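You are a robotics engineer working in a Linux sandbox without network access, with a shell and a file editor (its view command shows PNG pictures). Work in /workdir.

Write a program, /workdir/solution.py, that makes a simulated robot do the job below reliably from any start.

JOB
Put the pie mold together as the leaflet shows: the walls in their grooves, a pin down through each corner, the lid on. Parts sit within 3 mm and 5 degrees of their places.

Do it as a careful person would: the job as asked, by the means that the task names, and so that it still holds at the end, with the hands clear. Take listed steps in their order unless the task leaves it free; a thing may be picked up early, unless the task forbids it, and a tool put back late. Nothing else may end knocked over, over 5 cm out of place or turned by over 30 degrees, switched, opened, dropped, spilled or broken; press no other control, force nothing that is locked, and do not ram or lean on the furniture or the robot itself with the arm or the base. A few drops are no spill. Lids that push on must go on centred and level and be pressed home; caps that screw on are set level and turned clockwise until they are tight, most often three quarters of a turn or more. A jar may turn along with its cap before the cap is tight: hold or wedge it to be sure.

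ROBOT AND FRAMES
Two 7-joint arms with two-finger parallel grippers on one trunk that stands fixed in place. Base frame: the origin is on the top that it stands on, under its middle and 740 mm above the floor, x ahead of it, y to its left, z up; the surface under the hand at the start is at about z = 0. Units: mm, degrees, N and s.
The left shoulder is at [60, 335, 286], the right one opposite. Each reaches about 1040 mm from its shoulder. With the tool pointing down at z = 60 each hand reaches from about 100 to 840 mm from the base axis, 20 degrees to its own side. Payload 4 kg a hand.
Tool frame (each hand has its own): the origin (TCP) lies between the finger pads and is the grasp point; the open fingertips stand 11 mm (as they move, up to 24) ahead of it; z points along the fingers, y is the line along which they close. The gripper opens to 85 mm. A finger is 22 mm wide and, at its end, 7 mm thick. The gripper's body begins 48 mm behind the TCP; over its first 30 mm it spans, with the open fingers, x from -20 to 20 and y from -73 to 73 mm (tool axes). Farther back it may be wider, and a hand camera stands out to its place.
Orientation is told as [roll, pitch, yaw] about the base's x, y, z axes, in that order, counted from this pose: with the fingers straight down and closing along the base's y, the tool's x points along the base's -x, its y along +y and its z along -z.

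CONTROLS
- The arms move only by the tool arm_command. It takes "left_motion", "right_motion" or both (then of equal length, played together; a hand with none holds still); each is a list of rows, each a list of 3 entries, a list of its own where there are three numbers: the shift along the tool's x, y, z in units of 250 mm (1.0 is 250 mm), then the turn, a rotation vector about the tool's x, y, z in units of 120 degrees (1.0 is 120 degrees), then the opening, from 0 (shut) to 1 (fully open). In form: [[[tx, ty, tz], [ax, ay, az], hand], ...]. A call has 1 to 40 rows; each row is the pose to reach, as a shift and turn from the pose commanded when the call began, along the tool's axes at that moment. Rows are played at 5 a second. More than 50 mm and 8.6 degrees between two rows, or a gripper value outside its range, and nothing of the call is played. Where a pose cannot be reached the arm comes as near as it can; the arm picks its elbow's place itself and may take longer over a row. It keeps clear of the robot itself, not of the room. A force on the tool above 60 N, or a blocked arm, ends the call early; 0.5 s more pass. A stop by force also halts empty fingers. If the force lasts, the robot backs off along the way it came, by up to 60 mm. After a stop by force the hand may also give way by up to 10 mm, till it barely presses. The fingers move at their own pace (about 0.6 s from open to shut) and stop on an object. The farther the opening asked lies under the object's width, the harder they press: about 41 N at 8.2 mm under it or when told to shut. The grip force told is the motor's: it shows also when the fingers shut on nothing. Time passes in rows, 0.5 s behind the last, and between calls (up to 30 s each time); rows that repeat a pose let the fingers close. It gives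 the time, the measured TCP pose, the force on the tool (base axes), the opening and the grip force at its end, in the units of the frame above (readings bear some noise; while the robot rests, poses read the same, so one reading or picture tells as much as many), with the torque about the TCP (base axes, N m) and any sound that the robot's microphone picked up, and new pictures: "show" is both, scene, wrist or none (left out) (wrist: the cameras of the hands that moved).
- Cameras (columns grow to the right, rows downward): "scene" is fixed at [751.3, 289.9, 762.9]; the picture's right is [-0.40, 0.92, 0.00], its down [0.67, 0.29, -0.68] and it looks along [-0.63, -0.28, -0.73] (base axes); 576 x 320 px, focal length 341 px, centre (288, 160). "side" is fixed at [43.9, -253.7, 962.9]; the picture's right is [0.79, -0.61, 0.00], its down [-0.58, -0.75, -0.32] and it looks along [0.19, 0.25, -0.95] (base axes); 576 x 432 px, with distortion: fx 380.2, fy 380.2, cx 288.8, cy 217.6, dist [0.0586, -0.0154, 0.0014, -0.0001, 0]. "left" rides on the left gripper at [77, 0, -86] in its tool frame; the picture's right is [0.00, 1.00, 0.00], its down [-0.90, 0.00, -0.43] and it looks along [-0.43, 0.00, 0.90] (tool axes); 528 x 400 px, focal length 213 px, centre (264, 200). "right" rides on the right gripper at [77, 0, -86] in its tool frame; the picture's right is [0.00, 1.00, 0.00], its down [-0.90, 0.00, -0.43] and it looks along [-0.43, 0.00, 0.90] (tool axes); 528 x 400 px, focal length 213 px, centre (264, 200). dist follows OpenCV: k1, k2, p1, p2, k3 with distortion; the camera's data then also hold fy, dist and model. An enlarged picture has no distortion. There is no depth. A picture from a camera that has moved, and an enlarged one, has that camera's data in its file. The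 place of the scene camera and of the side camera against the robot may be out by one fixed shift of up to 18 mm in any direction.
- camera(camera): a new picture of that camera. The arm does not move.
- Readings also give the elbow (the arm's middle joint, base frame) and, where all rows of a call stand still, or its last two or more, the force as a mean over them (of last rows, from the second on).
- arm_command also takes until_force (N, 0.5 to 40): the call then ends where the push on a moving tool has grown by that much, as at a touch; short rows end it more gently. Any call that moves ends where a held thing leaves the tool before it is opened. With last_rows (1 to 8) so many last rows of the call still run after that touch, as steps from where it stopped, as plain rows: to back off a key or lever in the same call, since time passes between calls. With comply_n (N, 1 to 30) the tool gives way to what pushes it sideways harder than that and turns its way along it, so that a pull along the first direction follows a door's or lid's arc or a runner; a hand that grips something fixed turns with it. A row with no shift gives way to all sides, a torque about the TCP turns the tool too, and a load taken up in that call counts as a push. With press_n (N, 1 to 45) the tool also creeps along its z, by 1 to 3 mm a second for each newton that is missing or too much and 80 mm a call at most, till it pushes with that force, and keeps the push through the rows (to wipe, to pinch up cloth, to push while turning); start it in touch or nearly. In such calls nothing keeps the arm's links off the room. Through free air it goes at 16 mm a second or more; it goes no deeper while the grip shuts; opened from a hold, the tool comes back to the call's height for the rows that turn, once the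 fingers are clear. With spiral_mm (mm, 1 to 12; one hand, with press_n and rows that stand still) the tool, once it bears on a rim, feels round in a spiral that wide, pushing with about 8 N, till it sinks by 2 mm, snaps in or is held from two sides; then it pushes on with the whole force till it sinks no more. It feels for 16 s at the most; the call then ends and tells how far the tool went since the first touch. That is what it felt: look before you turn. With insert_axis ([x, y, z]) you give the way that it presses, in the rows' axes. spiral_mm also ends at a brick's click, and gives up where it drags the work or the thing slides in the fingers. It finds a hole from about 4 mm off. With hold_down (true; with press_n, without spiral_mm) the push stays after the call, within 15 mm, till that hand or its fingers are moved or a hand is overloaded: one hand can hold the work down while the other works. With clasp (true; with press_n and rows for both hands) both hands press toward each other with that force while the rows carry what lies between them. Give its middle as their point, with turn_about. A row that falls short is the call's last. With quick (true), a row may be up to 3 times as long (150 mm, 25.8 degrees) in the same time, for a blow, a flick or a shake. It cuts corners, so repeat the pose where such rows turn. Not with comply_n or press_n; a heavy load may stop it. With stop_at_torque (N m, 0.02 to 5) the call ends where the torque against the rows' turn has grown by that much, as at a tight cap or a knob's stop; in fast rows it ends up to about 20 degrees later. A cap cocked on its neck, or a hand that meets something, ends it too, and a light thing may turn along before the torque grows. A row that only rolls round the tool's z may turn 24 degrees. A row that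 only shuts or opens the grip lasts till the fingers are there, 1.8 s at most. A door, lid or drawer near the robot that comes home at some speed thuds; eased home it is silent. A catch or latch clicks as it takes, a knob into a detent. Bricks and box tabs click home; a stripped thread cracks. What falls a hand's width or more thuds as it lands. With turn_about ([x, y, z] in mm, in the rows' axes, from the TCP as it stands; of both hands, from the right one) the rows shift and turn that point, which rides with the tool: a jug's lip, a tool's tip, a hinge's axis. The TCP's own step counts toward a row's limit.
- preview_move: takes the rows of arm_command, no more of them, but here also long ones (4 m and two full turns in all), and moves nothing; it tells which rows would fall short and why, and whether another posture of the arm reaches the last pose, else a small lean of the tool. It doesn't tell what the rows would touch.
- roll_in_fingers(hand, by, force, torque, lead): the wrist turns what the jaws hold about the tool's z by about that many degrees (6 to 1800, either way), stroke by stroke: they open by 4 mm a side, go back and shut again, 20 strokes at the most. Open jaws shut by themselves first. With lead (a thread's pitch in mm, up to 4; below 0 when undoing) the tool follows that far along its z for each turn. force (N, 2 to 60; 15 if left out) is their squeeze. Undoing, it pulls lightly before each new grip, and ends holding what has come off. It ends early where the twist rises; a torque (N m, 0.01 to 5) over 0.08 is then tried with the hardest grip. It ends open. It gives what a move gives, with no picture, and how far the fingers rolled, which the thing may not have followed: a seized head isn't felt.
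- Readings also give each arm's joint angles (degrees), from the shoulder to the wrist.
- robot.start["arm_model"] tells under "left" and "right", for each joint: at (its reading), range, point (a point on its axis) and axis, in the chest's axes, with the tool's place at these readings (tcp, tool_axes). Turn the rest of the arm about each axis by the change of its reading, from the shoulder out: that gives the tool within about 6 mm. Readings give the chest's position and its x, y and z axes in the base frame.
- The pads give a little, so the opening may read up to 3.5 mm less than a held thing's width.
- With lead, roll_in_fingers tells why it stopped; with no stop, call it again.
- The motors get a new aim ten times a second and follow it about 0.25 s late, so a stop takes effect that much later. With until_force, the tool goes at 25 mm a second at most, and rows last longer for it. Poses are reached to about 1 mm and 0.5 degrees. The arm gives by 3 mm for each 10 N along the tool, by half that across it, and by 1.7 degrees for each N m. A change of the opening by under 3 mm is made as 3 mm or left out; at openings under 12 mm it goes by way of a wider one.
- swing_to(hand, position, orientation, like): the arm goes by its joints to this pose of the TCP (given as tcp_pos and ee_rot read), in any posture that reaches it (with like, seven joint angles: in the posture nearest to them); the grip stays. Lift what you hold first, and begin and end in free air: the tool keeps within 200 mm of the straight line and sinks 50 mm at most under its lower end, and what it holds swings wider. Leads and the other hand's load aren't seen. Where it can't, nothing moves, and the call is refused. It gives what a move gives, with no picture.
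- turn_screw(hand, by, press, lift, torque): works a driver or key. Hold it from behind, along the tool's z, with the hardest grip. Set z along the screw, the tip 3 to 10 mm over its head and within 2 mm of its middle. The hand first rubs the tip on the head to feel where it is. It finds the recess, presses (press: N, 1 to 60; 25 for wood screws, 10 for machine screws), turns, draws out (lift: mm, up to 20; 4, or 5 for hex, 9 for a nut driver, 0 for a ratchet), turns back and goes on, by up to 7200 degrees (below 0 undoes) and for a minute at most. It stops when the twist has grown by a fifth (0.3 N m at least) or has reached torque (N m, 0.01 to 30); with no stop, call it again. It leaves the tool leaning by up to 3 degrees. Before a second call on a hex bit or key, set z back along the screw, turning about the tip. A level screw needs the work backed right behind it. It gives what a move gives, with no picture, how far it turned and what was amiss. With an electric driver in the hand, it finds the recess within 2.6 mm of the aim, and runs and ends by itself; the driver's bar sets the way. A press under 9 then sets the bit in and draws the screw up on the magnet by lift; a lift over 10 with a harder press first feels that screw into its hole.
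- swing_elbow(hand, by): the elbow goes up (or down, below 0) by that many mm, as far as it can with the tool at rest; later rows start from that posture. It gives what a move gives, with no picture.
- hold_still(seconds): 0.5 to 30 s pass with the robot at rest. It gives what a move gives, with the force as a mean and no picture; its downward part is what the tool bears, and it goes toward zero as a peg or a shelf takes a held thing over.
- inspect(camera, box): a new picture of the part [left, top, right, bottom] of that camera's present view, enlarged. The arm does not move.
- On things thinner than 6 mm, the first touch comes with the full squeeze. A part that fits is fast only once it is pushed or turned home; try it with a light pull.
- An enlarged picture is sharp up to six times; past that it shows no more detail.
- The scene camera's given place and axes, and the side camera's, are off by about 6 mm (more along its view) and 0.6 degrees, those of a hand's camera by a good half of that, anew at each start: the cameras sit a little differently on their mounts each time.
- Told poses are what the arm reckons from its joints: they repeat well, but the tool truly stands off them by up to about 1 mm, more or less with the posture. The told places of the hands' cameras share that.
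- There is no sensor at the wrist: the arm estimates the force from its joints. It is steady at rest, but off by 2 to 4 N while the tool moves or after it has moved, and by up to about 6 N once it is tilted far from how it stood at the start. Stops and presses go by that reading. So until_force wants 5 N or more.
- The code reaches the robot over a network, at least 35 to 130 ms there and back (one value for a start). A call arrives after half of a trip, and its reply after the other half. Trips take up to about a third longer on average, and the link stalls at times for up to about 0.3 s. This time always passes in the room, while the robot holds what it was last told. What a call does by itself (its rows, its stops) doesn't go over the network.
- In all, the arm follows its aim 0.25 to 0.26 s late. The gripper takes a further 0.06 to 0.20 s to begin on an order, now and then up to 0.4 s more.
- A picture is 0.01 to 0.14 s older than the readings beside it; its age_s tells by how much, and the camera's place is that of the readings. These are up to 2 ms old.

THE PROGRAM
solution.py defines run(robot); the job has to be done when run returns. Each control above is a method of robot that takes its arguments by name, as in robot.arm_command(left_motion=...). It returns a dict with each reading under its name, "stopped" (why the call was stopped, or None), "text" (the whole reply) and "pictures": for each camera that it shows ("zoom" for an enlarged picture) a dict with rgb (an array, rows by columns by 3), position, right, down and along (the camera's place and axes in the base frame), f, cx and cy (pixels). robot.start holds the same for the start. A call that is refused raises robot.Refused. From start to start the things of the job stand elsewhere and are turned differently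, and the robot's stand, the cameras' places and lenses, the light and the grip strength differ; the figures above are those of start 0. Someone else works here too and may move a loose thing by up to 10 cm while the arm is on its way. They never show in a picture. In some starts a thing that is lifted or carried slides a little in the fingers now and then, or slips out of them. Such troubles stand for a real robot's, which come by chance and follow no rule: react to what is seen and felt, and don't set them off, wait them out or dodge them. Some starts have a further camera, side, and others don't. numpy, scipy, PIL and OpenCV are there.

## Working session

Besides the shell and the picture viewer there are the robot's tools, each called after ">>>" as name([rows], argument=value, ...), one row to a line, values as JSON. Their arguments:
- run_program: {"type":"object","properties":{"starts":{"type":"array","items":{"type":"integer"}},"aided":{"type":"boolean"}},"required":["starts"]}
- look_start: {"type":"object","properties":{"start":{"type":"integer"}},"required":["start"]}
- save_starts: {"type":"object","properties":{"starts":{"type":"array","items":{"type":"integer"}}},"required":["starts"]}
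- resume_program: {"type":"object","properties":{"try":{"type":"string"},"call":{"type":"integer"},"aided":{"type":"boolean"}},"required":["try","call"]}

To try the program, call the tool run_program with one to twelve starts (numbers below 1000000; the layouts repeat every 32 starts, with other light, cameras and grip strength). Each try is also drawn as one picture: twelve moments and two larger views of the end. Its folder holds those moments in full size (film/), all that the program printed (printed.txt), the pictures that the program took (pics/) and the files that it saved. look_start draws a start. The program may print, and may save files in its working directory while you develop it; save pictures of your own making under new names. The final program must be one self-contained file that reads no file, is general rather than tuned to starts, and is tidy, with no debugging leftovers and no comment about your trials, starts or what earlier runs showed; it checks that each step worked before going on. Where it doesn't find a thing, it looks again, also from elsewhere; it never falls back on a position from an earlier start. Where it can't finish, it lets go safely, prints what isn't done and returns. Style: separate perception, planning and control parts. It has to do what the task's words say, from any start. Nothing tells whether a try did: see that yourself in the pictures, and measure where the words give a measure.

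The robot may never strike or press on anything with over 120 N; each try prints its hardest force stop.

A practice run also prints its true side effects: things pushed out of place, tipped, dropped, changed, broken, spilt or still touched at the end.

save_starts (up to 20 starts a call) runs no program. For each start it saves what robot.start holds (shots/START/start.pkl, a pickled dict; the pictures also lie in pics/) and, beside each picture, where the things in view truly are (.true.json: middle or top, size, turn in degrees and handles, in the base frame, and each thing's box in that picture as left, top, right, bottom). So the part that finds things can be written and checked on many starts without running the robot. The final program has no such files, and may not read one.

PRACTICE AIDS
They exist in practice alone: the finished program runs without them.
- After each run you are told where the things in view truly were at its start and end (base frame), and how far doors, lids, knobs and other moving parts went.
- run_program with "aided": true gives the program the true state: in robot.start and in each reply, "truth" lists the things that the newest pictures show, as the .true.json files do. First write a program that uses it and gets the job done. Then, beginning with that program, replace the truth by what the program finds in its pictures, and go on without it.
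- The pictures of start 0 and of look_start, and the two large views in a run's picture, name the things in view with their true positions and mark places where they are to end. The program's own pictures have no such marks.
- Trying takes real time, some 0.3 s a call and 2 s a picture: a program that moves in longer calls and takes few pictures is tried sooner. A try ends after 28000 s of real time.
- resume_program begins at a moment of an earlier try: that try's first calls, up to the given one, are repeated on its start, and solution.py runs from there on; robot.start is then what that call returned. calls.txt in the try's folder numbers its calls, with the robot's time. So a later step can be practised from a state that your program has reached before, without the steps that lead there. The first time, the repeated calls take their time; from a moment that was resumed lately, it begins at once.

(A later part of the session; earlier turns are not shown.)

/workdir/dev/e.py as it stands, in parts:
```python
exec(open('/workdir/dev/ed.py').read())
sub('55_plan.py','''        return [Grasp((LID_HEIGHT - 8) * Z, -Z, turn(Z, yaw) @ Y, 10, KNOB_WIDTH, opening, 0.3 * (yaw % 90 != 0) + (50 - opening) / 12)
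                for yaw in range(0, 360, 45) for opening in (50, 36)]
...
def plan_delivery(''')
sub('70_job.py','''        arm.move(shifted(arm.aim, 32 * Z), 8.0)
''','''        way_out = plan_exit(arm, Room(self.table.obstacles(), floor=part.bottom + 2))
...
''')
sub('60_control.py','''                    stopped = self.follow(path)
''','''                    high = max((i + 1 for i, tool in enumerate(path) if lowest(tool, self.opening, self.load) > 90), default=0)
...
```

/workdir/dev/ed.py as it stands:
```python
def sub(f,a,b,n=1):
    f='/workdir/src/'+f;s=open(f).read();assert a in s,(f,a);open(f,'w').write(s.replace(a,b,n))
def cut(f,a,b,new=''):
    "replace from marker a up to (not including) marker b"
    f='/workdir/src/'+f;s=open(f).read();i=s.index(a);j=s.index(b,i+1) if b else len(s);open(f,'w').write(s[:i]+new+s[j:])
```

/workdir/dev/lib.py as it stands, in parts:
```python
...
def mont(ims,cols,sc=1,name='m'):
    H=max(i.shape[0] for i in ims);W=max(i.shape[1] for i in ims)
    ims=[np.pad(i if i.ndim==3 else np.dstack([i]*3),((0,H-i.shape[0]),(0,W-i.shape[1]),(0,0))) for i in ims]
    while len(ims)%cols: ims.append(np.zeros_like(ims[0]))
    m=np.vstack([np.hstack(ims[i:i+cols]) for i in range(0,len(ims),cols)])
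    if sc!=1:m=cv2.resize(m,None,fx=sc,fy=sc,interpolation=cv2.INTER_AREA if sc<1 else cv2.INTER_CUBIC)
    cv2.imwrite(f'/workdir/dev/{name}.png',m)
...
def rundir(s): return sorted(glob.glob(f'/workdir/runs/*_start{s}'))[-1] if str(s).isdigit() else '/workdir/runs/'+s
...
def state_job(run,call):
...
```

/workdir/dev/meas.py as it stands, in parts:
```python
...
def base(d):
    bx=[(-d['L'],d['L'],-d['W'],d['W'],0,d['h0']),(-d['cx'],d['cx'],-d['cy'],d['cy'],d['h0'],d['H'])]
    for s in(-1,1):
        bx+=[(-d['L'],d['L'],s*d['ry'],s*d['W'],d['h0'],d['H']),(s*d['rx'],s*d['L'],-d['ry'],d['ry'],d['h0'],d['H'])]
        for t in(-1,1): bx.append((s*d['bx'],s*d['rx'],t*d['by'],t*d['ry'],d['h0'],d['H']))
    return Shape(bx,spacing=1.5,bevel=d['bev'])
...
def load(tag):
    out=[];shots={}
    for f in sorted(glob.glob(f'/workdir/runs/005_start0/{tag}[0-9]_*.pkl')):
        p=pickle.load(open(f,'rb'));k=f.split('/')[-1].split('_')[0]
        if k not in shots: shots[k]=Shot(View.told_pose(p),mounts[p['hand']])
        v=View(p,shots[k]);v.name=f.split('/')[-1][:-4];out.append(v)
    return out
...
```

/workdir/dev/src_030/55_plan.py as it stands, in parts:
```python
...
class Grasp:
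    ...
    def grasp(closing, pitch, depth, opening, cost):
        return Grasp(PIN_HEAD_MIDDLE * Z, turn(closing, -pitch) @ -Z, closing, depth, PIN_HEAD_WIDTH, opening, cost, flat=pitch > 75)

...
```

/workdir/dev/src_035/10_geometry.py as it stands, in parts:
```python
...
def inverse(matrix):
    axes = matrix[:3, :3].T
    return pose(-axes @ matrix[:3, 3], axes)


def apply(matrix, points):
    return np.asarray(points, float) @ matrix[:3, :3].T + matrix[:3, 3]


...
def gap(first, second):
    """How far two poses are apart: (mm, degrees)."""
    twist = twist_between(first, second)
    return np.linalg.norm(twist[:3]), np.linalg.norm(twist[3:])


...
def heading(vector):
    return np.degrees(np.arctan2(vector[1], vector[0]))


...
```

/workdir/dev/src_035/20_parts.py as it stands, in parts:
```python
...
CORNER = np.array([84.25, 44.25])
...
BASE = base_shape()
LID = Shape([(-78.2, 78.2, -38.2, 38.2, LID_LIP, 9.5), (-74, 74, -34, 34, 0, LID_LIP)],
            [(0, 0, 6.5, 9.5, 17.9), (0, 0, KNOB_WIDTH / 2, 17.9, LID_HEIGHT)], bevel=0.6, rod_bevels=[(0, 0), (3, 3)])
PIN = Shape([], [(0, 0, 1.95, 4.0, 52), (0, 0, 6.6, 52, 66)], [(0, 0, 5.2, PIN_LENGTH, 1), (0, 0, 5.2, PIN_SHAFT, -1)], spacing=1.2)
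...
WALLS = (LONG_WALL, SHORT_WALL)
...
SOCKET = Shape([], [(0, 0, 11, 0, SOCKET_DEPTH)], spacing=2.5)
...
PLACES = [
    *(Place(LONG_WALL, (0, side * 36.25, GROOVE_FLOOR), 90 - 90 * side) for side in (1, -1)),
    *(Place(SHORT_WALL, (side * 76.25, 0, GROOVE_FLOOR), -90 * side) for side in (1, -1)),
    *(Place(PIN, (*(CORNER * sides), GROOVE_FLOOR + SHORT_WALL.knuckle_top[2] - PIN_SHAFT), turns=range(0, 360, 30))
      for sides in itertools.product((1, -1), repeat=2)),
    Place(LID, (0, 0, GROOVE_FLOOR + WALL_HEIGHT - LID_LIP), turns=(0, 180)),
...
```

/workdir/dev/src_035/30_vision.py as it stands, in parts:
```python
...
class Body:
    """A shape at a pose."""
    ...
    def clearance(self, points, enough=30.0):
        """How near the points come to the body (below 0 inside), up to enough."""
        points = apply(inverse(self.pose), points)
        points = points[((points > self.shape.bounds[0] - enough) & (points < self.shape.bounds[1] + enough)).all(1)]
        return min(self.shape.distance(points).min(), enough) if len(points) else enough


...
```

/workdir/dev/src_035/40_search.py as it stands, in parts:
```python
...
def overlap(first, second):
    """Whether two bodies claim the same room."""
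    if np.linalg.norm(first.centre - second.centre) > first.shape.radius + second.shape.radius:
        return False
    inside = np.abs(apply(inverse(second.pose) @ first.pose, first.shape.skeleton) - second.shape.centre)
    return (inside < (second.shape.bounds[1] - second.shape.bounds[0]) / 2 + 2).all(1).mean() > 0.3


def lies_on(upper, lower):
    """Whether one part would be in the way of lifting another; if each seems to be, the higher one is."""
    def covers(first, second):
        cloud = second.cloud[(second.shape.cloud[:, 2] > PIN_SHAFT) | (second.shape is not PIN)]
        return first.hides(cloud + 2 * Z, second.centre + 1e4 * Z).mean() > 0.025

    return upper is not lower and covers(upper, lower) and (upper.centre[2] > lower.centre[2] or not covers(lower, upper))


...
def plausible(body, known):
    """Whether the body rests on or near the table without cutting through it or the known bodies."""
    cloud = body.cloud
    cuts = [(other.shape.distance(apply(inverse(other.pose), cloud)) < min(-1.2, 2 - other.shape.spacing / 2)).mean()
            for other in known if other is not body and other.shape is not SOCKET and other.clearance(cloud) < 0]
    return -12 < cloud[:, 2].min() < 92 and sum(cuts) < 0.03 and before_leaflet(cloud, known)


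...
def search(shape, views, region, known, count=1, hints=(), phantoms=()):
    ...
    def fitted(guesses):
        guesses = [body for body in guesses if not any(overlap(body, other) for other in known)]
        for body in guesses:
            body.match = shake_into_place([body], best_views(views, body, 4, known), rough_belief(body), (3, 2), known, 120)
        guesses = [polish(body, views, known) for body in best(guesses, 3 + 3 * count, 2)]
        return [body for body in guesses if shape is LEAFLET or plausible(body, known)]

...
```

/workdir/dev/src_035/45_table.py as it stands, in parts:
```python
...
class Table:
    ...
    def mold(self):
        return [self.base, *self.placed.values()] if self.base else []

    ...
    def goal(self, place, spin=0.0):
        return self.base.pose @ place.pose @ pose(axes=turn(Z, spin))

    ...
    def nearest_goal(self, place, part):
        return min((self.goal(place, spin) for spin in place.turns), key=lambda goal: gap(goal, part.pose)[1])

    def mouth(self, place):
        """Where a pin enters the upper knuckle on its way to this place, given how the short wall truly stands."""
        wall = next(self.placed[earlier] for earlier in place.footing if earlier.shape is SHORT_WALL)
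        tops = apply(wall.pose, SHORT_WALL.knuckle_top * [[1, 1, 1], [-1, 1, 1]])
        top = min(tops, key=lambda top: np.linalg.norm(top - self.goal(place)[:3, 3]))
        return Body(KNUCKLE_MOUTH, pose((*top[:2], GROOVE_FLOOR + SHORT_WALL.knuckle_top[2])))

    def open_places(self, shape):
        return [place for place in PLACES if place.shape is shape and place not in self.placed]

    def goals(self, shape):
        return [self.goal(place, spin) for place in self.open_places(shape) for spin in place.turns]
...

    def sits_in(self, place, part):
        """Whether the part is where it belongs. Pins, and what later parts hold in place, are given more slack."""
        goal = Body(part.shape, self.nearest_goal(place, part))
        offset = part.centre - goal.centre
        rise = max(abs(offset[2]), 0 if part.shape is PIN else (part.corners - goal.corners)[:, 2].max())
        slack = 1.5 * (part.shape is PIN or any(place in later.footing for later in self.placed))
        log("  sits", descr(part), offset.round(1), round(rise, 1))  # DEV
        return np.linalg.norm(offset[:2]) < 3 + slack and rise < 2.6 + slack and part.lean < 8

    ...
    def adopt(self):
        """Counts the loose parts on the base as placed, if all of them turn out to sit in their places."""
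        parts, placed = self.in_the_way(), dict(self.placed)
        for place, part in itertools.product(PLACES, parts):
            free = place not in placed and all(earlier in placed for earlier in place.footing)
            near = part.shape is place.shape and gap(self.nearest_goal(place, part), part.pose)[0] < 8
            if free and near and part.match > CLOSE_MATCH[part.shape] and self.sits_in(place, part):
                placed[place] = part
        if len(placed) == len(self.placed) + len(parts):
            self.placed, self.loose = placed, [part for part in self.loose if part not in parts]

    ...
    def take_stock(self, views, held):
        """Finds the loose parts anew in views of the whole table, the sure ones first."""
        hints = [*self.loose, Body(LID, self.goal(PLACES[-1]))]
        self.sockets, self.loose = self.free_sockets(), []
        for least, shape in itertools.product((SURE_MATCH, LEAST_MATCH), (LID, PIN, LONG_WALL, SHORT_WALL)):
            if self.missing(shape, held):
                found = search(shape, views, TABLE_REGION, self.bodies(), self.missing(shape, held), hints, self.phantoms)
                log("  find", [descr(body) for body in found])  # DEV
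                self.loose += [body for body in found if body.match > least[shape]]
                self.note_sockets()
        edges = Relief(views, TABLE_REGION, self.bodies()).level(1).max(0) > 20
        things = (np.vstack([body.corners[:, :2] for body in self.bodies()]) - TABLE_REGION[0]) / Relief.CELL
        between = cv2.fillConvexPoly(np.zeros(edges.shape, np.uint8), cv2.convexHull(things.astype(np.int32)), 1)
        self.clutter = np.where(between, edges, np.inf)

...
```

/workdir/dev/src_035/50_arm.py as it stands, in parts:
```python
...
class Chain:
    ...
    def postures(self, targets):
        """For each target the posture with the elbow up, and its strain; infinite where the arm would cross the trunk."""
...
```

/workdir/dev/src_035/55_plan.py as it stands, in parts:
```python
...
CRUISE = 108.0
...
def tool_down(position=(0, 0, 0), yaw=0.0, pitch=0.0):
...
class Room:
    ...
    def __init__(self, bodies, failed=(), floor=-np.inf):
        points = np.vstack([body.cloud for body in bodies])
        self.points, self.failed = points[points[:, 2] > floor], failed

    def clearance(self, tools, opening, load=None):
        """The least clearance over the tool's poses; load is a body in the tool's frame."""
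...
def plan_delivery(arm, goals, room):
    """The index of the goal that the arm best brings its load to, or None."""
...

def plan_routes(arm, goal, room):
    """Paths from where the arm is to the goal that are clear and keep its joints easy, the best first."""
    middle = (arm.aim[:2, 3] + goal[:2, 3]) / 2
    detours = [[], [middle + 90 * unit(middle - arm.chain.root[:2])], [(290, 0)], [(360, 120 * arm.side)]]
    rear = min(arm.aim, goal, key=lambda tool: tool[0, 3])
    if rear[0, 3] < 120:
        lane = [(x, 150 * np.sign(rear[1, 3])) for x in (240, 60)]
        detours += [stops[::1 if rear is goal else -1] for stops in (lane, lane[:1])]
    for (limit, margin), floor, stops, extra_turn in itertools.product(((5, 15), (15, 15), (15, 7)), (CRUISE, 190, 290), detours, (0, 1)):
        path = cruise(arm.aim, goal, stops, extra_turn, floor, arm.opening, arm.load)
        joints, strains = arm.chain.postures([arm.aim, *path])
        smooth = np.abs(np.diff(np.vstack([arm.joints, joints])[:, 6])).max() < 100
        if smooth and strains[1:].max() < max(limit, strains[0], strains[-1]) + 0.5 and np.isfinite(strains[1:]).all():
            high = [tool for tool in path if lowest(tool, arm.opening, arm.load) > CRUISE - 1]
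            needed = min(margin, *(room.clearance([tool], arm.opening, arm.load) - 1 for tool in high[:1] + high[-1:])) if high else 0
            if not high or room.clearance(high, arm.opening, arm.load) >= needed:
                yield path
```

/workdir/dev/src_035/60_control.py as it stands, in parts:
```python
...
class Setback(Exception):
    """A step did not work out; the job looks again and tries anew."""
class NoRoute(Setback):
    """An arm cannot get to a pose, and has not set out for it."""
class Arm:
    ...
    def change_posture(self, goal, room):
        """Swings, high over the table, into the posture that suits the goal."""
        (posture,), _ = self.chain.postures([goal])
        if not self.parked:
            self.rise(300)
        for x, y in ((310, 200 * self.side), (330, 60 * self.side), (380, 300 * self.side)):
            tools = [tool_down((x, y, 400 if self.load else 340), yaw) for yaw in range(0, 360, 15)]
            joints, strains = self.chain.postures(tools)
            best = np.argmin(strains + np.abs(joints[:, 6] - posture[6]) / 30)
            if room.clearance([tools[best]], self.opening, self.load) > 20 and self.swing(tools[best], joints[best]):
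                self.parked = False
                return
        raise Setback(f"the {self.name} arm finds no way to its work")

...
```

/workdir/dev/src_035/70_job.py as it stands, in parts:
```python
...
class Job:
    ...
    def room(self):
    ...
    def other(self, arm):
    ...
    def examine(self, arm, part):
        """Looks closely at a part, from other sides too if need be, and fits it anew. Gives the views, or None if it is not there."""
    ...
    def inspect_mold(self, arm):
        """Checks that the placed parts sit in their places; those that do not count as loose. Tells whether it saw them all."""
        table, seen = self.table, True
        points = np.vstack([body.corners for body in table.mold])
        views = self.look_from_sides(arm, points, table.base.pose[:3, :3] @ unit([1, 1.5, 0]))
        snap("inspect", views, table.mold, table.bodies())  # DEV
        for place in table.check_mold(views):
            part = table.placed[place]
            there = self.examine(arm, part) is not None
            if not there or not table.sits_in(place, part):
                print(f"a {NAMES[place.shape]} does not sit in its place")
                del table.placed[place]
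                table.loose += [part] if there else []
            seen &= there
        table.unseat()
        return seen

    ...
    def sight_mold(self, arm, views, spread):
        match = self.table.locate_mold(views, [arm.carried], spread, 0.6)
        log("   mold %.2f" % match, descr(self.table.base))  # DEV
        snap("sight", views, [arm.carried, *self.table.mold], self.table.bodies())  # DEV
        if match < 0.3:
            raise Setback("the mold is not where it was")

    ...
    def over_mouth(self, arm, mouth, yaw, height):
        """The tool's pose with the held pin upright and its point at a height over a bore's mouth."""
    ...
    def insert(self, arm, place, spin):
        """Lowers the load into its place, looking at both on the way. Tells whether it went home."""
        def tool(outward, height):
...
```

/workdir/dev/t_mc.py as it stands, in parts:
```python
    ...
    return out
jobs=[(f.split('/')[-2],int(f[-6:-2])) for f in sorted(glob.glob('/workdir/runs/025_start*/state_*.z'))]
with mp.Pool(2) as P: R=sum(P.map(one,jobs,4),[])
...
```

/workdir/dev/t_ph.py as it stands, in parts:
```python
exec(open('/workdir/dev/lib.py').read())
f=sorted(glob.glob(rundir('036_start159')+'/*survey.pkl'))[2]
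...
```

```bash
cd /workdir; cat > /tmp/e1.py <<'EOF'
exec(open('/workdir/dev/ed.py').read())
# 1a: a part in doubt only counts as there when it is near its place
sub('70_job.py','''            there = self.examine(arm, part) is not None
''','''            there = self.examine(arm, part) is not None and table.is_near(place, part)
''')
sub('45_table.py','''    def sits_in(self, place, part):
''','''    def is_near(self, place, part):
        """Whether the part is of the right kind and stands roughly in the place."""
        offset = part.centre - Body(place.shape, self.nearest_goal(place, part)).centre
        return part.shape is place.shape and np.linalg.norm(offset) < 9 and part.lean < 20

    def sits_in(self, place, part):
''')
sub('45_table.py','''            near = part.shape is place.shape and gap(self.nearest_goal(place, part), part.pose)[0] < 8
            if free and near and part.match''','''            if free and self.is_near(place, part) and part.match''')
sub('45_table.py','''        hints = [*self.loose, Body(LID, self.goal(PLACES[-1]))]
''','''        hints = [*self.loose, *(Body(place.shape, self.goal(place)) for place in PLACES if place not in self.placed)]
''')
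# 1b: the base is no rival of a wall that stands in its grooves
sub('40_search.py','''def lies_on(upper, lower):''','''def barriers(body, known):
    """The known bodies that a body cannot share room with: a pin goes into a socket, an upright wall into the base."""
    hollow = (SOCKET, BASE) if body.shape in WALLS and body.lean < 15 else (SOCKET,)
    return [other for other in known if other is not body and other.shape not in hollow]


def lies_on(upper, lower):''')
sub('40_search.py','''            for other in known if other is not body and other.shape is not SOCKET and other.clearance(cloud) < 0]''','''            for other in barriers(body, known) if other.clearance(cloud) < 0]''')
sub('40_search.py','''if not any(overlap(body, other) for other in known)]''','''if not any(overlap(body, other) for other in barriers(body, known))]''')
# 2: posture change
sub('60_control.py','''        for x, y in ((310, 200 * self.side), (330, 60 * self.side), (380, 300 * self.side)):
            tools = [tool_down((x, y, 400 if self.load else 340), yaw) for yaw in range(0, 360, 15)]
            joints, strains = self.chain.postures(tools)
            best = np.argmin(strains + np.abs(joints[:, 6] - posture[6]) / 30)
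''','''        for roll, (x, y) in itertools.product((posture[6], self.joints[6]), ((310, 200), (330, 60), (380, 300))):
            tools = [tool_down((x, y * self.side, 400 if self.load else 340), yaw) for yaw in range(0, 360, 15)]
            joints, strains = self.chain.postures(tools)
            best = np.argmin(strains + np.abs(joints[:, 6] - roll) / 30)
''')
sub('60_control.py','''        raise Setback(f"the {self.name} arm finds no way to its work")''','''        raise NoRoute(f"the {self.name} arm finds no way to its work")''')
sub('70_job.py','''        if match < 0.3:
            raise Setback("the mold is not where it was")''','''        if match < 0.23:
            raise Setback("the mold is not where it was")''')
EOF
python /tmp/e1.py && python dev/lint.py; sed -n 1,94p src/10_geometry.py | head -100; sed -n 1,60p src/30_vision.py
```

```text
undefined set()
unused ['run', 'persistent_id', 'persistent_load']
attrs {'__dict__', 'STOREY', 'CELL'}
# ======================================================================================
# Geometry: poses are 4 x 4 matrices, lengths are mm, angles are degrees
# ======================================================================================

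X, Y, Z = np.eye(3)
TOOL_DOWN = np.diag([-1.0, 1.0, -1.0])


def unit(v):
    v = np.asarray(v, float)
    return v / np.maximum(np.linalg.norm(v, axis=-1, keepdims=True), 1e-9)


def turn(axis, angle):
    return Rotation.from_rotvec(unit(axis) * angle, degrees=True).as_matrix()


def pose(position=(0, 0, 0), axes=np.eye(3)):
    matrix = np.eye(4)
    matrix[:3, :3], matrix[:3, 3] = axes, position
    return matrix


def inverse(matrix):
    axes = matrix[:3, :3].T
    return pose(-axes @ matrix[:3, 3], axes)


def apply(matrix, points):
    return np.asarray(points, float) @ matrix[:3, :3].T + matrix[:3, 3]


def shifted(matrix, shift):
    return pose(matrix[:3, 3] + shift, matrix[:3, :3])


def twisted(matrix, twist):
    """The pose after a shift and a turn about its own origin, both along the base's axes."""
    axes = Rotation.from_rotvec(twist[3:], degrees=True).as_matrix()
    return pose(matrix[:3, 3] + twist[:3], axes @ matrix[:3, :3])


def twisted_about(matrix, twist, pivot):
    return twisted(pose(pivot), twist) @ shifted(matrix, -pivot)


def backed_off(tool, distance):
    return tool @ pose(-distance * Z)


def level(matrix):
    """The pose set flat on the table."""
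    return pose(matrix[:3, 3] * [1, 1, 0], turn(Z, heading(matrix[:3, 0])))


def twist_between(first, second):
    spin = Rotation.from_matrix(second[:3, :3] @ first[:3, :3].T).as_rotvec(degrees=True)
    return np.concatenate([second[:3, 3] - first[:3, 3], spin])


def gap(first, second):
    """How far two poses are apart: (mm, degrees)."""
    twist = twist_between(first, second)
    return np.linalg.norm(twist[:3]), np.linalg.norm(twist[3:])


def angle_between(a, b):
    return np.degrees(np.arccos(np.clip(unit(a) @ unit(b), -1, 1)))


def heading(vector):
    return np.degrees(np.arctan2(vector[1], vector[0]))


def cross_matrix(v):
    return np.array([[0, -v[2], v[1]], [v[2], 0, -v[0]], [-v[1], v[0], 0]])


def carry_over(source, target):
    """The matrix that takes a twist about the point source to the same motion about target."""
    matrix = np.eye(6)
    matrix[:3, 3:] = -cross_matrix(target - source) * np.pi / 180
    return matrix


class Shape:
    """A rigid thing made of boxes (x0, x1, y0, y1, z0, z1) and upright rods (x, y, radius, z0, z1).

    circles (x, y, radius, z, facing) and strokes (start, end, facing) are lines drawn on its faces.
    """

    def __init__(self, boxes=(), rods=(), circles=(), strokes=(), bevel=0.5, rod_bevels=None, spacing=3.0):
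        boxes = np.array(boxes, float).reshape(-1, 3, 2)
        self.low, self.high = boxes.min(2), boxes.max(2)
# ======================================================================================
# Perception: pictures, and fitting the shapes to their edges
# ======================================================================================

DIRECTIONS = 12


def direction_bin(vectors, slack=0.0):
    return np.round(np.arctan2(vectors[..., 1], vectors[..., 0]) * (DIRECTIONS / np.pi) + slack).astype(int) % DIRECTIONS


class Shot:
    """One place of a camera, with the hand that blocks its view; all the pictures taken from there share it."""

    def __init__(self, place, hand=()):
        self.pose, self.hand = place, list(hand)


class View:
    """One picture with its edges."""

    def __init__(self, picture, shot):
        self.rgb, self.shot = picture["rgb"], shot
        self.focal, self.middle = picture["f"], np.array([picture["cx"], picture["cy"]]) - 0.5
        self.size = np.array(self.rgb.shape[1::-1])
        shade = self.shade()
        dx, dy = cv2.Scharr(shade, -1, 1, 0) / 32, cv2.Scharr(shade, -1, 0, 1) / 32
        # Edge energy with its direction as a doubled angle, so that the sign of the contrast drops out.
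        energy = np.dstack([(dx * dx - dy * dy).mean(2), (2 * dx * dy).mean(2)])
        self.energy = cv2.GaussianBlur(energy, (0, 0), 0.5)
        self.grain = float(np.clip(np.percentile(np.linalg.norm(self.energy[::3, ::3], axis=2), 40) ** 0.5, 0.004, 0.016))

    def shade(self):
        """The colours on a scale on which brighter light only adds a constant."""
        return cv2.GaussianBlur(np.log(self.rgb.astype(np.float32) + 14), (0, 0), 0.8)

    def edgels(self):
        """The pixels on edges, and the directions of these edges."""
        strength = np.sqrt(np.linalg.norm(self.energy, axis=2))
        angle = np.arctan2(self.energy[..., 1], self.energy[..., 0]) / 2
        normals = np.dstack([np.cos(angle), np.sin(angle)])
        pixels = np.dstack(np.meshgrid(*map(np.arange, self.size))).astype(np.float32)
        beside = np.maximum(*(cv2.remap(strength, pixels + side * normals, None, cv2.INTER_LINEAR) for side in (-1, 1)))
        ridge = (strength >= 0.97 * beside) & (strength > np.clip(6 * self.grain, 0.04, 0.06)) & self.contains(pixels)
        return pixels[ridge], normals[ridge][:, ::-1] * [-1, 1]

    def chamfer(self):
        """For each direction and pixel: how far away the nearest such edge is, in quarters of a pixel."""
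        pixels, tangents = self.edgels
        maps = np.ones((DIRECTIONS, *self.size[::-1]), np.uint8)
        for slack in (-0.4, 0.4):
            maps[direction_bin(tangents, slack), pixels[:, 1].astype(int), pixels[:, 0].astype(int)] = 0
        return np.array([4 * np.minimum(cv2.distanceTransform(layer, cv2.DIST_L2, 3), 63) for layer in maps], np.uint8)

    def brass(self):
        """The pixels that are far yellower than the wood."""
        shade = self.shade()
```

```bash
cd /workdir; grep -h "swing refused" runs/036_start151/printed.txt | sort | uniq -c | sort -rn | head -8 | cut -c1-330; cat src/90_dev.py; cat dev/x_drop.py; df -h /workdir | tail -1
```

```text
import pickle, time
np.set_printoptions(suppress=True,precision=2,linewidth=200)
TAG={BASE:'base',LONG_WALL:'long',SHORT_WALL:'short',LID:'lid',PIN:'pin',LEAFLET:'leaf'}
TRUE={BASE:'pie mold base',LONG_WALL:'long mold wall',SHORT_WALL:'short mold wall',LID:'pie mold lid',PIN:'corner pin',LEAFLET:'leaflet'}
DEV=dict(n=0,truth=[],calls=0,file=None,t0=time.process_time())
def dev_start(robot):
    for side in ('left','right'):
        if side not in robot.start['pictures']: robot.start['pictures'][side]=robot.camera(camera=side)['pictures'][side]
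    DEV.update(n=0,truth=robot.start.get('truth') or [],calls=0,file=open('log.txt','w'))
    for name in ('arm_command','hold_still','swing_to','inspect','preview_move','swing_elbow','camera'):
        def wrap(f):
            def g(**k):
                r=f(**k);DEV['calls']+=1
                for t in r.get('truth') or []:
                    same=[o for o in DEV['truth'] if o['name']==t['name']]
                    DEV['truth']=[o for o in DEV['truth'] if not(o['name']==t['name'] and np.linalg.norm(np.array(o['centre'])-t['centre'])<25)]+[t]
                return r
            return g
        try: setattr(robot,name,wrap(getattr(robot,name)))
        except Exception as e: print('wrap',e)
def log(*a):
    if DEV['file']: print('%4d %3.0f'%(DEV['calls'],time.process_time()-DEV['t0']),*a,file=DEV['file'],flush=True)
def descr(b):
    s='%s %.2f %s yaw=%.1f lean=%.1f'%(TAG[b.shape],b.match,np.round(b.centre,1),heading(b.pose[:3,0]),b.lean)
    ts=[t for t in DEV['truth'] if t['name']==TRUE[b.shape]]
    if ts and b.shape is not LEAFLET:
        t=min(ts,key=lambda t:np.linalg.norm(b.centre-t['centre']))
        dy=(heading(b.pose[:3,0])-t['yaw'])%360-180
        if b.shape in (BASE,LID): dy=(dy+90)%180-90
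        s+=' <%s %.0f t%d>'%(np.round(b.centre-t['centre'],1),0 if b.shape is PIN else dy,t['tilt'])
    return s
def pack(views):
    shots=list(dict.fromkeys(v.shot for v in views))
    return dict(shots=[dict(told=s.pose,hand=[(b.pose,0,round(-2*b.shape.high[5][1])) for b in s.hand[:1]]) for s in shots],
      views=[dict(png=cv2.imencode('.png',v.rgb)[1],f=v.focal,cx=v.middle[0]+.5,cy=v.middle[1]+.5,shot=shots.index(v.shot)) for v in views])
SHAPES={v:k for k,v in globals().items() if isinstance(v,Shape)}
def packb(bodies): return [(SHAPES.get(b.shape),b.pose,b.match) for b in bodies if b.shape in SHAPES]
def dump(name,views,job):
    DEV['n']+=1
    pickle.dump(dict(pack(views),extra=dict(truth=DEV['truth'],bodies=packb(job.table.bodies()))),open('%03d_%s.pkl'%(DEV['n'],name),'wb'))
    log('mounts',*[a.camera[:3,3] for a in job.arms])
def snap(name,views,bodies,others):
    DEV['n']+=1
    pickle.dump(dict(pack(views),extra=dict(truth=DEV['truth'],bodies=packb(bodies),others=packb([o for o in others if o not in bodies]))),open('%03d_%s.pkl'%(DEV['n'],name),'wb'))
    log('   snap',DEV['n'],name)

import io, base64, zlib
RESUME=None
class _P(pickle.Pickler):
    def persistent_id(self,o):
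        if isinstance(o,Shape): return ('S',SHAPES[o])
        if isinstance(o,Place): return ('P',PLACES.index(o))
        if isinstance(o,type) and o.__name__ in ('Body','Grasp'): return ('S',o.__name__)
class _U(pickle.Unpickler):
    def persistent_load(self,p): return globals()[p[1]] if p[0]=='S' else PLACES[p[1]]
def _flat(o):
    if isinstance(o,(Body,Grasp)): return ('OBJ',type(o).__name__,_flat(o.__dict__))
    if isinstance(o,dict): return {k:_flat(v) for k,v in o.items()}
    if isinstance(o,list): return [_flat(v) for v in o]
    return o
def _unflat(o):
    if isinstance(o,tuple) and len(o)==3 and isinstance(o[0],str) and o[0]=='OBJ':
        x=object.__new__(globals()[o[1]]);x.__dict__.update(_unflat(o[2]));return x
    if isinstance(o,dict): return {k:_unflat(v) for k,v in o.items()}
    if isinstance(o,list): return [_unflat(v) for v in o]
    return o
def keep(job):
    st=dict(table=job.table.__dict__,arms=[{k:v for k,v in a.__dict__.items() if k not in ('robot','chain')} for a in job.arms],calls=DEV['calls'],truth=DEV['truth'])
    for a in st['arms']: a['reading']={k:v for k,v in a['reading'].items() if k not in ('pictures','truth')}
    f=io.BytesIO();_P(f).dump(_flat(st))
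    open('state_%04d.z'%DEV['calls'],'wb').write(zlib.compress(f.getvalue()))
def load_state(raw): return _unflat(_U(io.BytesIO(zlib.decompress(raw))).load())
def dev_restore(job):
    if not RESUME: return False
    st=load_state(base64.b64decode(RESUME))
    job.table.__dict__.update(st['table'])
    for a,s in zip(job.arms,st['arms']): a.__dict__.update(s)
    DEV['calls']=st['calls']+2;DEV['truth']=st['truth']
    job.work();job.finish()
    return True
DROP_P={LONG_WALL:0.2,SHORT_WALL:0.25,PIN:0.45,LID:0.5}
DROP=dict(rng=None,n=0,left=None,salt=3,most=4,far=0.5)
_grip=Job.grip
def _grip2(self,arm,part,grasp):
    _grip(self,arm,part,grasp)
    if DROP['rng'] is None: DROP['rng']=np.random.default_rng([DROP['salt'],int(abs(self.robot.start['pictures']['left']['rgb'].astype(int).sum()))])
    r=DROP['rng'];DROP['left']=None
    if DROP['n']<DROP['most'] and r.random()<DROP_P[part.shape]:
        DROP['left']=r.uniform(25,150) if r.random()>DROP['far'] else r.uniform(150,400)
Job.grip=_grip2
_follow=Arm.follow
def _follow2(self,path,touching=False,**options):
    if self.load and DROP['left'] is not None and not touching and path:
        pts=np.array([p[:3,3] for p in [self.aim,*path]]);cum=np.cumsum(np.linalg.norm(np.diff(pts,axis=0),axis=1))
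        k=int(np.searchsorted(cum,DROP['left']))
        if k<len(path) and k<36 and gap(self.aim,path[min(k+2,len(path)-1)])[1]<170:
            rows=self.rows((path+[path[-1]]*3)[:k+3])
            for row in rows[k:]: row[2]=min(1.0,(self.grasp.width+12)/85)
            self.reading=self.robot.arm_command(**{self.name+'_motion':rows},show='none')
            self.aim=self.pose;DROP['left']=None;DROP['n']+=1
            log('DROP',TAG[self.load.shape],self.name,self.pose[:3,3])
            print('DROP',TAG[self.load.shape],self.pose[:3,3].round())
            _follow(self,[self.aim]*4,True)
            return 'the held thing left the tool'
        DROP['left']-=cum[-1]
    return _follow(self,path,touching,**options)
Arm.follow=_follow2
/dev/vda        252G   19G   63G  23% /
```

```bash
cd /workdir; cat > /tmp/e2.py <<'EOF'
exec(open('/workdir/dev/ed.py').read())
sub('55_plan.py','''        self.points, self.failed = points[points[:, 2] > floor], failed
''','''        self.points, self.failed = points[points[:, 2] > floor], failed
        self.base = next((body for body in bodies if body.shape is BASE), None)
''')
sub('55_plan.py','''def plan_routes(arm, goal, room):''','''def ways_round(base, start, goal):
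    """Stops (x, y) by which a pin is better carried than straight across the open mold."""
    def cost(stops):
        line = apply(inverse(base.pose), np.insert([start, *stops, goal], 2, 0, axis=1))[:, :2]
        over = (np.abs(np.linspace(line[:-1], line[1:], 40)) < CORNER + 15).all(2).mean(0)
        return np.linalg.norm(np.diff(line, axis=0), axis=1) @ (1 + 6 * over)

    corners = apply(base.pose, [(*(CORNER + 42) * sides, 0) for sides in ((1, 1), (1, -1), (-1, -1), (-1, 1))])[:, :2]
    ways = [[corner] for corner in corners] + [[corners[i], corners[(i + step) % 4]] for i in range(4) for step in (1, -1)]
    return [stops for stops in sorted(ways, key=cost)[:2] if cost(stops) < cost([]) - 30]


def plan_routes(arm, goal, room):''')
sub('55_plan.py','''    rear = min(arm.aim, goal, key=lambda tool: tool[0, 3])
''','''    if arm.load and arm.load.shape is PIN:
        detours = ways_round(room.base, arm.aim[:2, 3], goal[:2, 3]) + detours
    rear = min(arm.aim, goal, key=lambda tool: tool[0, 3])
''')
EOF
python /tmp/e2.py && python dev/lint.py; cat > dev/t_round.py <<'EOF'
exec(open('/workdir/dev/lib.py').read())
import matplotlib
EOF
python -c "import matplotlib" ; cat > dev/t_round.py <<'EOF'
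exec(open('/workdir/dev/lib.py').read())
ims=[];tot=[0,0]
for run in sorted(glob.glob('/workdir/runs/036_start*')+glob.glob('/workdir/runs/031_start*')):
    run=os.path.basename(run);im=np.full((330,330,3),255,np.uint8);k=0
    P=lambda p:tuple(np.round([165-(p[1]-60)*0.4,300-p[0]*0.5]).astype(int))
    seen=set()
    for f in sorted(glob.glob(rundir(run)+'/state_*.z')):
        call=int(f[-6:-2])
        try: job,T=state_job(run,call)
        except Exception as e: continue
        t=job.table
        arm=next((a for a in job.arms if a.load and a.load.shape is PIN and not a.grasp.flat),None)
        if not arm or t.due is not PIN or len(t.placed) in seen or arm.parked: continue
        seen.add(len(t.placed))
        ways=[(pl,s) for pl in t.open_places(PIN) for s in pl.turns];goals=t.goals(PIN)
        b=plan_delivery(arm,goals,job.room())
        if b is None: continue
        pl,s=ways[b];goal=job.over_mouth(arm,t.mouth(pl),heading(t.goal(pl,s)[:3,0]),50)
        t0=time.time()
        path=next(plan_routes(arm,goal,job.room()),None)
        if path is None: print(run,call,'no path');continue
        pts=np.array([arm.aim[:3,3]]+[p[:3,3] for p in path])
        def expo(pts):
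            l=apply(inverse(t.base.pose),pts)[:,:2];return np.linalg.norm(np.diff(l,axis=0),axis=1)@(np.abs(np.linspace(l[:-1],l[1:],40))<[78,38]).all(2).mean(0)
        tot[0]+=expo(pts);tot[1]+=expo(pts[[0,-1]])
        cv2.polylines(im,[np.array([P(p) for p in pts])],False,[(255,0,0),(0,160,0),(0,0,255),(0,0,0)][k%4],1);k+=1
        cv2.polylines(im,[np.array([P(p) for p in apply(t.base.pose,[(78,38,0),(78,-38,0),(-78,-38,0),(-78,38,0)])])],True,(120,120,120),2)
    cv2.circle(im,P((0,0)),22,(0,0,0));cv2.putText(im,run,(5,12),0,.4,(0,0,0));ims.append(im)
print(tot);mont(ims,5,0.8)
EOF
time python dev/t_round.py
```

```text
undefined set()
unused ['run', 'persistent_id', 'persistent_load']
attrs {'CELL', 'STOREY', '__dict__'}
[np.float64(364.95716760210905), np.float64(81.55837929921167)]Traceback (most recent call last):
  File "<string>", line 1, in <module>
    import matplotlib
ModuleNotFoundError: No module named 'matplotlib'

real	0m16.105s
user	0m15.056s
sys	0m0.606s
```

View /workdir/dev/m.png

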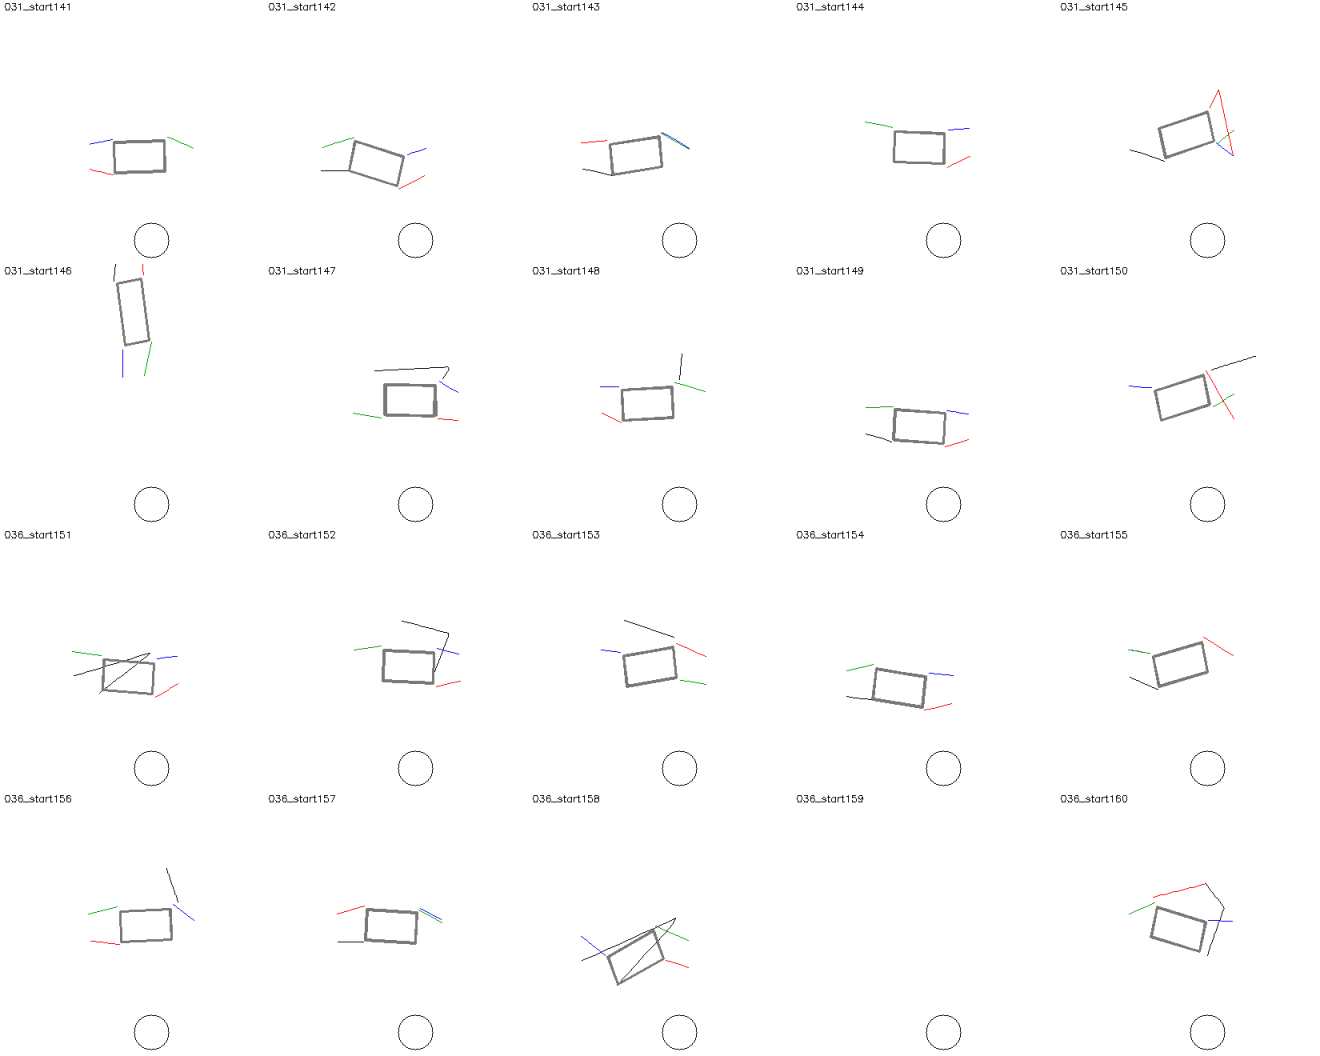

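```bash
cd /workdir; cat > /tmp/e3.py <<'EOF'
exec(open('/workdir/dev/ed.py').read())
cut('55_plan.py','def ways_round(base, start, goal):','def plan_routes(arm, goal, room):','''def ways_round(base, start, goal, detours):
    """The shortest lists of stops that lead round the mold rather than across it."""
    def lengths(stops):
        """Of the whole way, and of what leads over the mold."""
        line = apply(inverse(base.pose), np.insert([start[:2, 3], *stops, goal[:2, 3]], 2, 0, axis=1))[:, :2]
        legs = np.linalg.norm(np.diff(line, axis=0), axis=1)
        return legs.sum(), legs @ (np.abs(np.linspace(line[:-1], line[1:], 40)) < CORNER + 8).all(2).mean(0)

    corners = apply(base.pose, [(*(CORNER + 42) * sides, 0) for sides in ((1, 1), (1, -1), (-1, -1), (-1, 1))])[:, :2]
    ways = [*detours, *([corner] for corner in corners), *(corners[[i, (i + step) % 4]] for i in range(4) for step in (1, -1))]
    return sorted((stops for stops in ways if lengths(stops)[1] < 35), key=lengths)[:5]


''')
sub('55_plan.py','''    if arm.load and arm.load.shape is PIN:
        detours = ways_round(room.base, arm.aim[:2, 3], goal[:2, 3]) + detours
''','')
sub('55_plan.py','''    for (limit, margin), floor, stops, extra_turn in itertools.product(((5, 15), (15, 15), (15, 7)), (CRUISE, 190, 290), detours, (0, 1)):
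''','''    routes = [*itertools.product(((5, 15), (15, 15), (15, 7)), (CRUISE, 190, 290), detours, (0, 1))]
    if arm.load and arm.load.shape is PIN:
        routes[:0] = itertools.product(((5, 15), (15, 15)), (CRUISE, 190), ways_round(room.base, arm.aim, goal, detours), (0, 1))
    for (limit, margin), floor, stops, extra_turn in routes:
''')
EOF
python /tmp/e3.py && python dev/lint.py; sed -n '/^def ways_round/,$p' src/55_plan.py; time python dev/t_round.py
```

```text
undefined set()
unused ['run', 'persistent_id', 'persistent_load']
attrs {'STOREY', '__dict__', 'CELL'}
def ways_round(base, start, goal, detours):
    """The shortest lists of stops that lead round the mold rather than across it."""
    def lengths(stops):
        """Of the whole way, and of what leads over the mold."""
        line = apply(inverse(base.pose), np.insert([start[:2, 3], *stops, goal[:2, 3]], 2, 0, axis=1))[:, :2]
        legs = np.linalg.norm(np.diff(line, axis=0), axis=1)
        return legs.sum(), legs @ (np.abs(np.linspace(line[:-1], line[1:], 40)) < CORNER + 8).all(2).mean(0)

    corners = apply(base.pose, [(*(CORNER + 42) * sides, 0) for sides in ((1, 1), (1, -1), (-1, -1), (-1, 1))])[:, :2]
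    ways = [*detours, *([corner] for corner in corners), *(corners[[i, (i + step) % 4]] for i in range(4) for step in (1, -1))]
    return sorted((stops for stops in ways if lengths(stops)[1] < 35), key=lengths)[:5]


def plan_routes(arm, goal, room):
    """Paths from where the arm is to the goal that are clear and keep its joints easy, the best first."""
    middle = (arm.aim[:2, 3] + goal[:2, 3]) / 2
    detours = [[], [middle + 90 * unit(middle - arm.chain.root[:2])], [(290, 0)], [(360, 120 * arm.side)]]
    rear = min(arm.aim, goal, key=lambda tool: tool[0, 3])
    if rear[0, 3] < 120:
        lane = [(x, 150 * np.sign(rear[1, 3])) for x in (240, 60)]
        detours += [stops[::1 if rear is goal else -1] for stops in (lane, lane[:1])]
    routes = [*itertools.product(((5, 15), (15, 15), (15, 7)), (CRUISE, 190, 290), detours, (0, 1))]
    if arm.load and arm.load.shape is PIN:
        routes[:0] = itertools.product(((5, 15), (15, 15)), (CRUISE, 190), ways_round(room.base, arm.aim, goal, detours), (0, 1))
    for (limit, margin), floor, stops, extra_turn in routes:
        path = cruise(arm.aim, goal, stops, extra_turn, floor, arm.opening, arm.load)
        joints, strains = arm.chain.postures([arm.aim, *path])
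        smooth = np.abs(np.diff(np.vstack([arm.joints, joints])[:, 6])).max() < 100
        if smooth and strains[1:].max() < max(limit, strains[0], strains[-1]) + 0.5 and np.isfinite(strains[1:]).all():
            high = [tool for tool in path if lowest(tool, arm.opening, arm.load) > CRUISE - 1]
            needed = min(margin, *(room.clearance([tool], arm.opening, arm.load) - 1 for tool in high[:1] + high[-1:])) if high else 0
            if not high or room.clearance(high, arm.opening, arm.load) >= needed:
                yield path
[np.float64(5.068813479031663), np.float64(81.55837929921167)]
real	0m15.992s
user	0m15.346s
sys	0m0.559s
```

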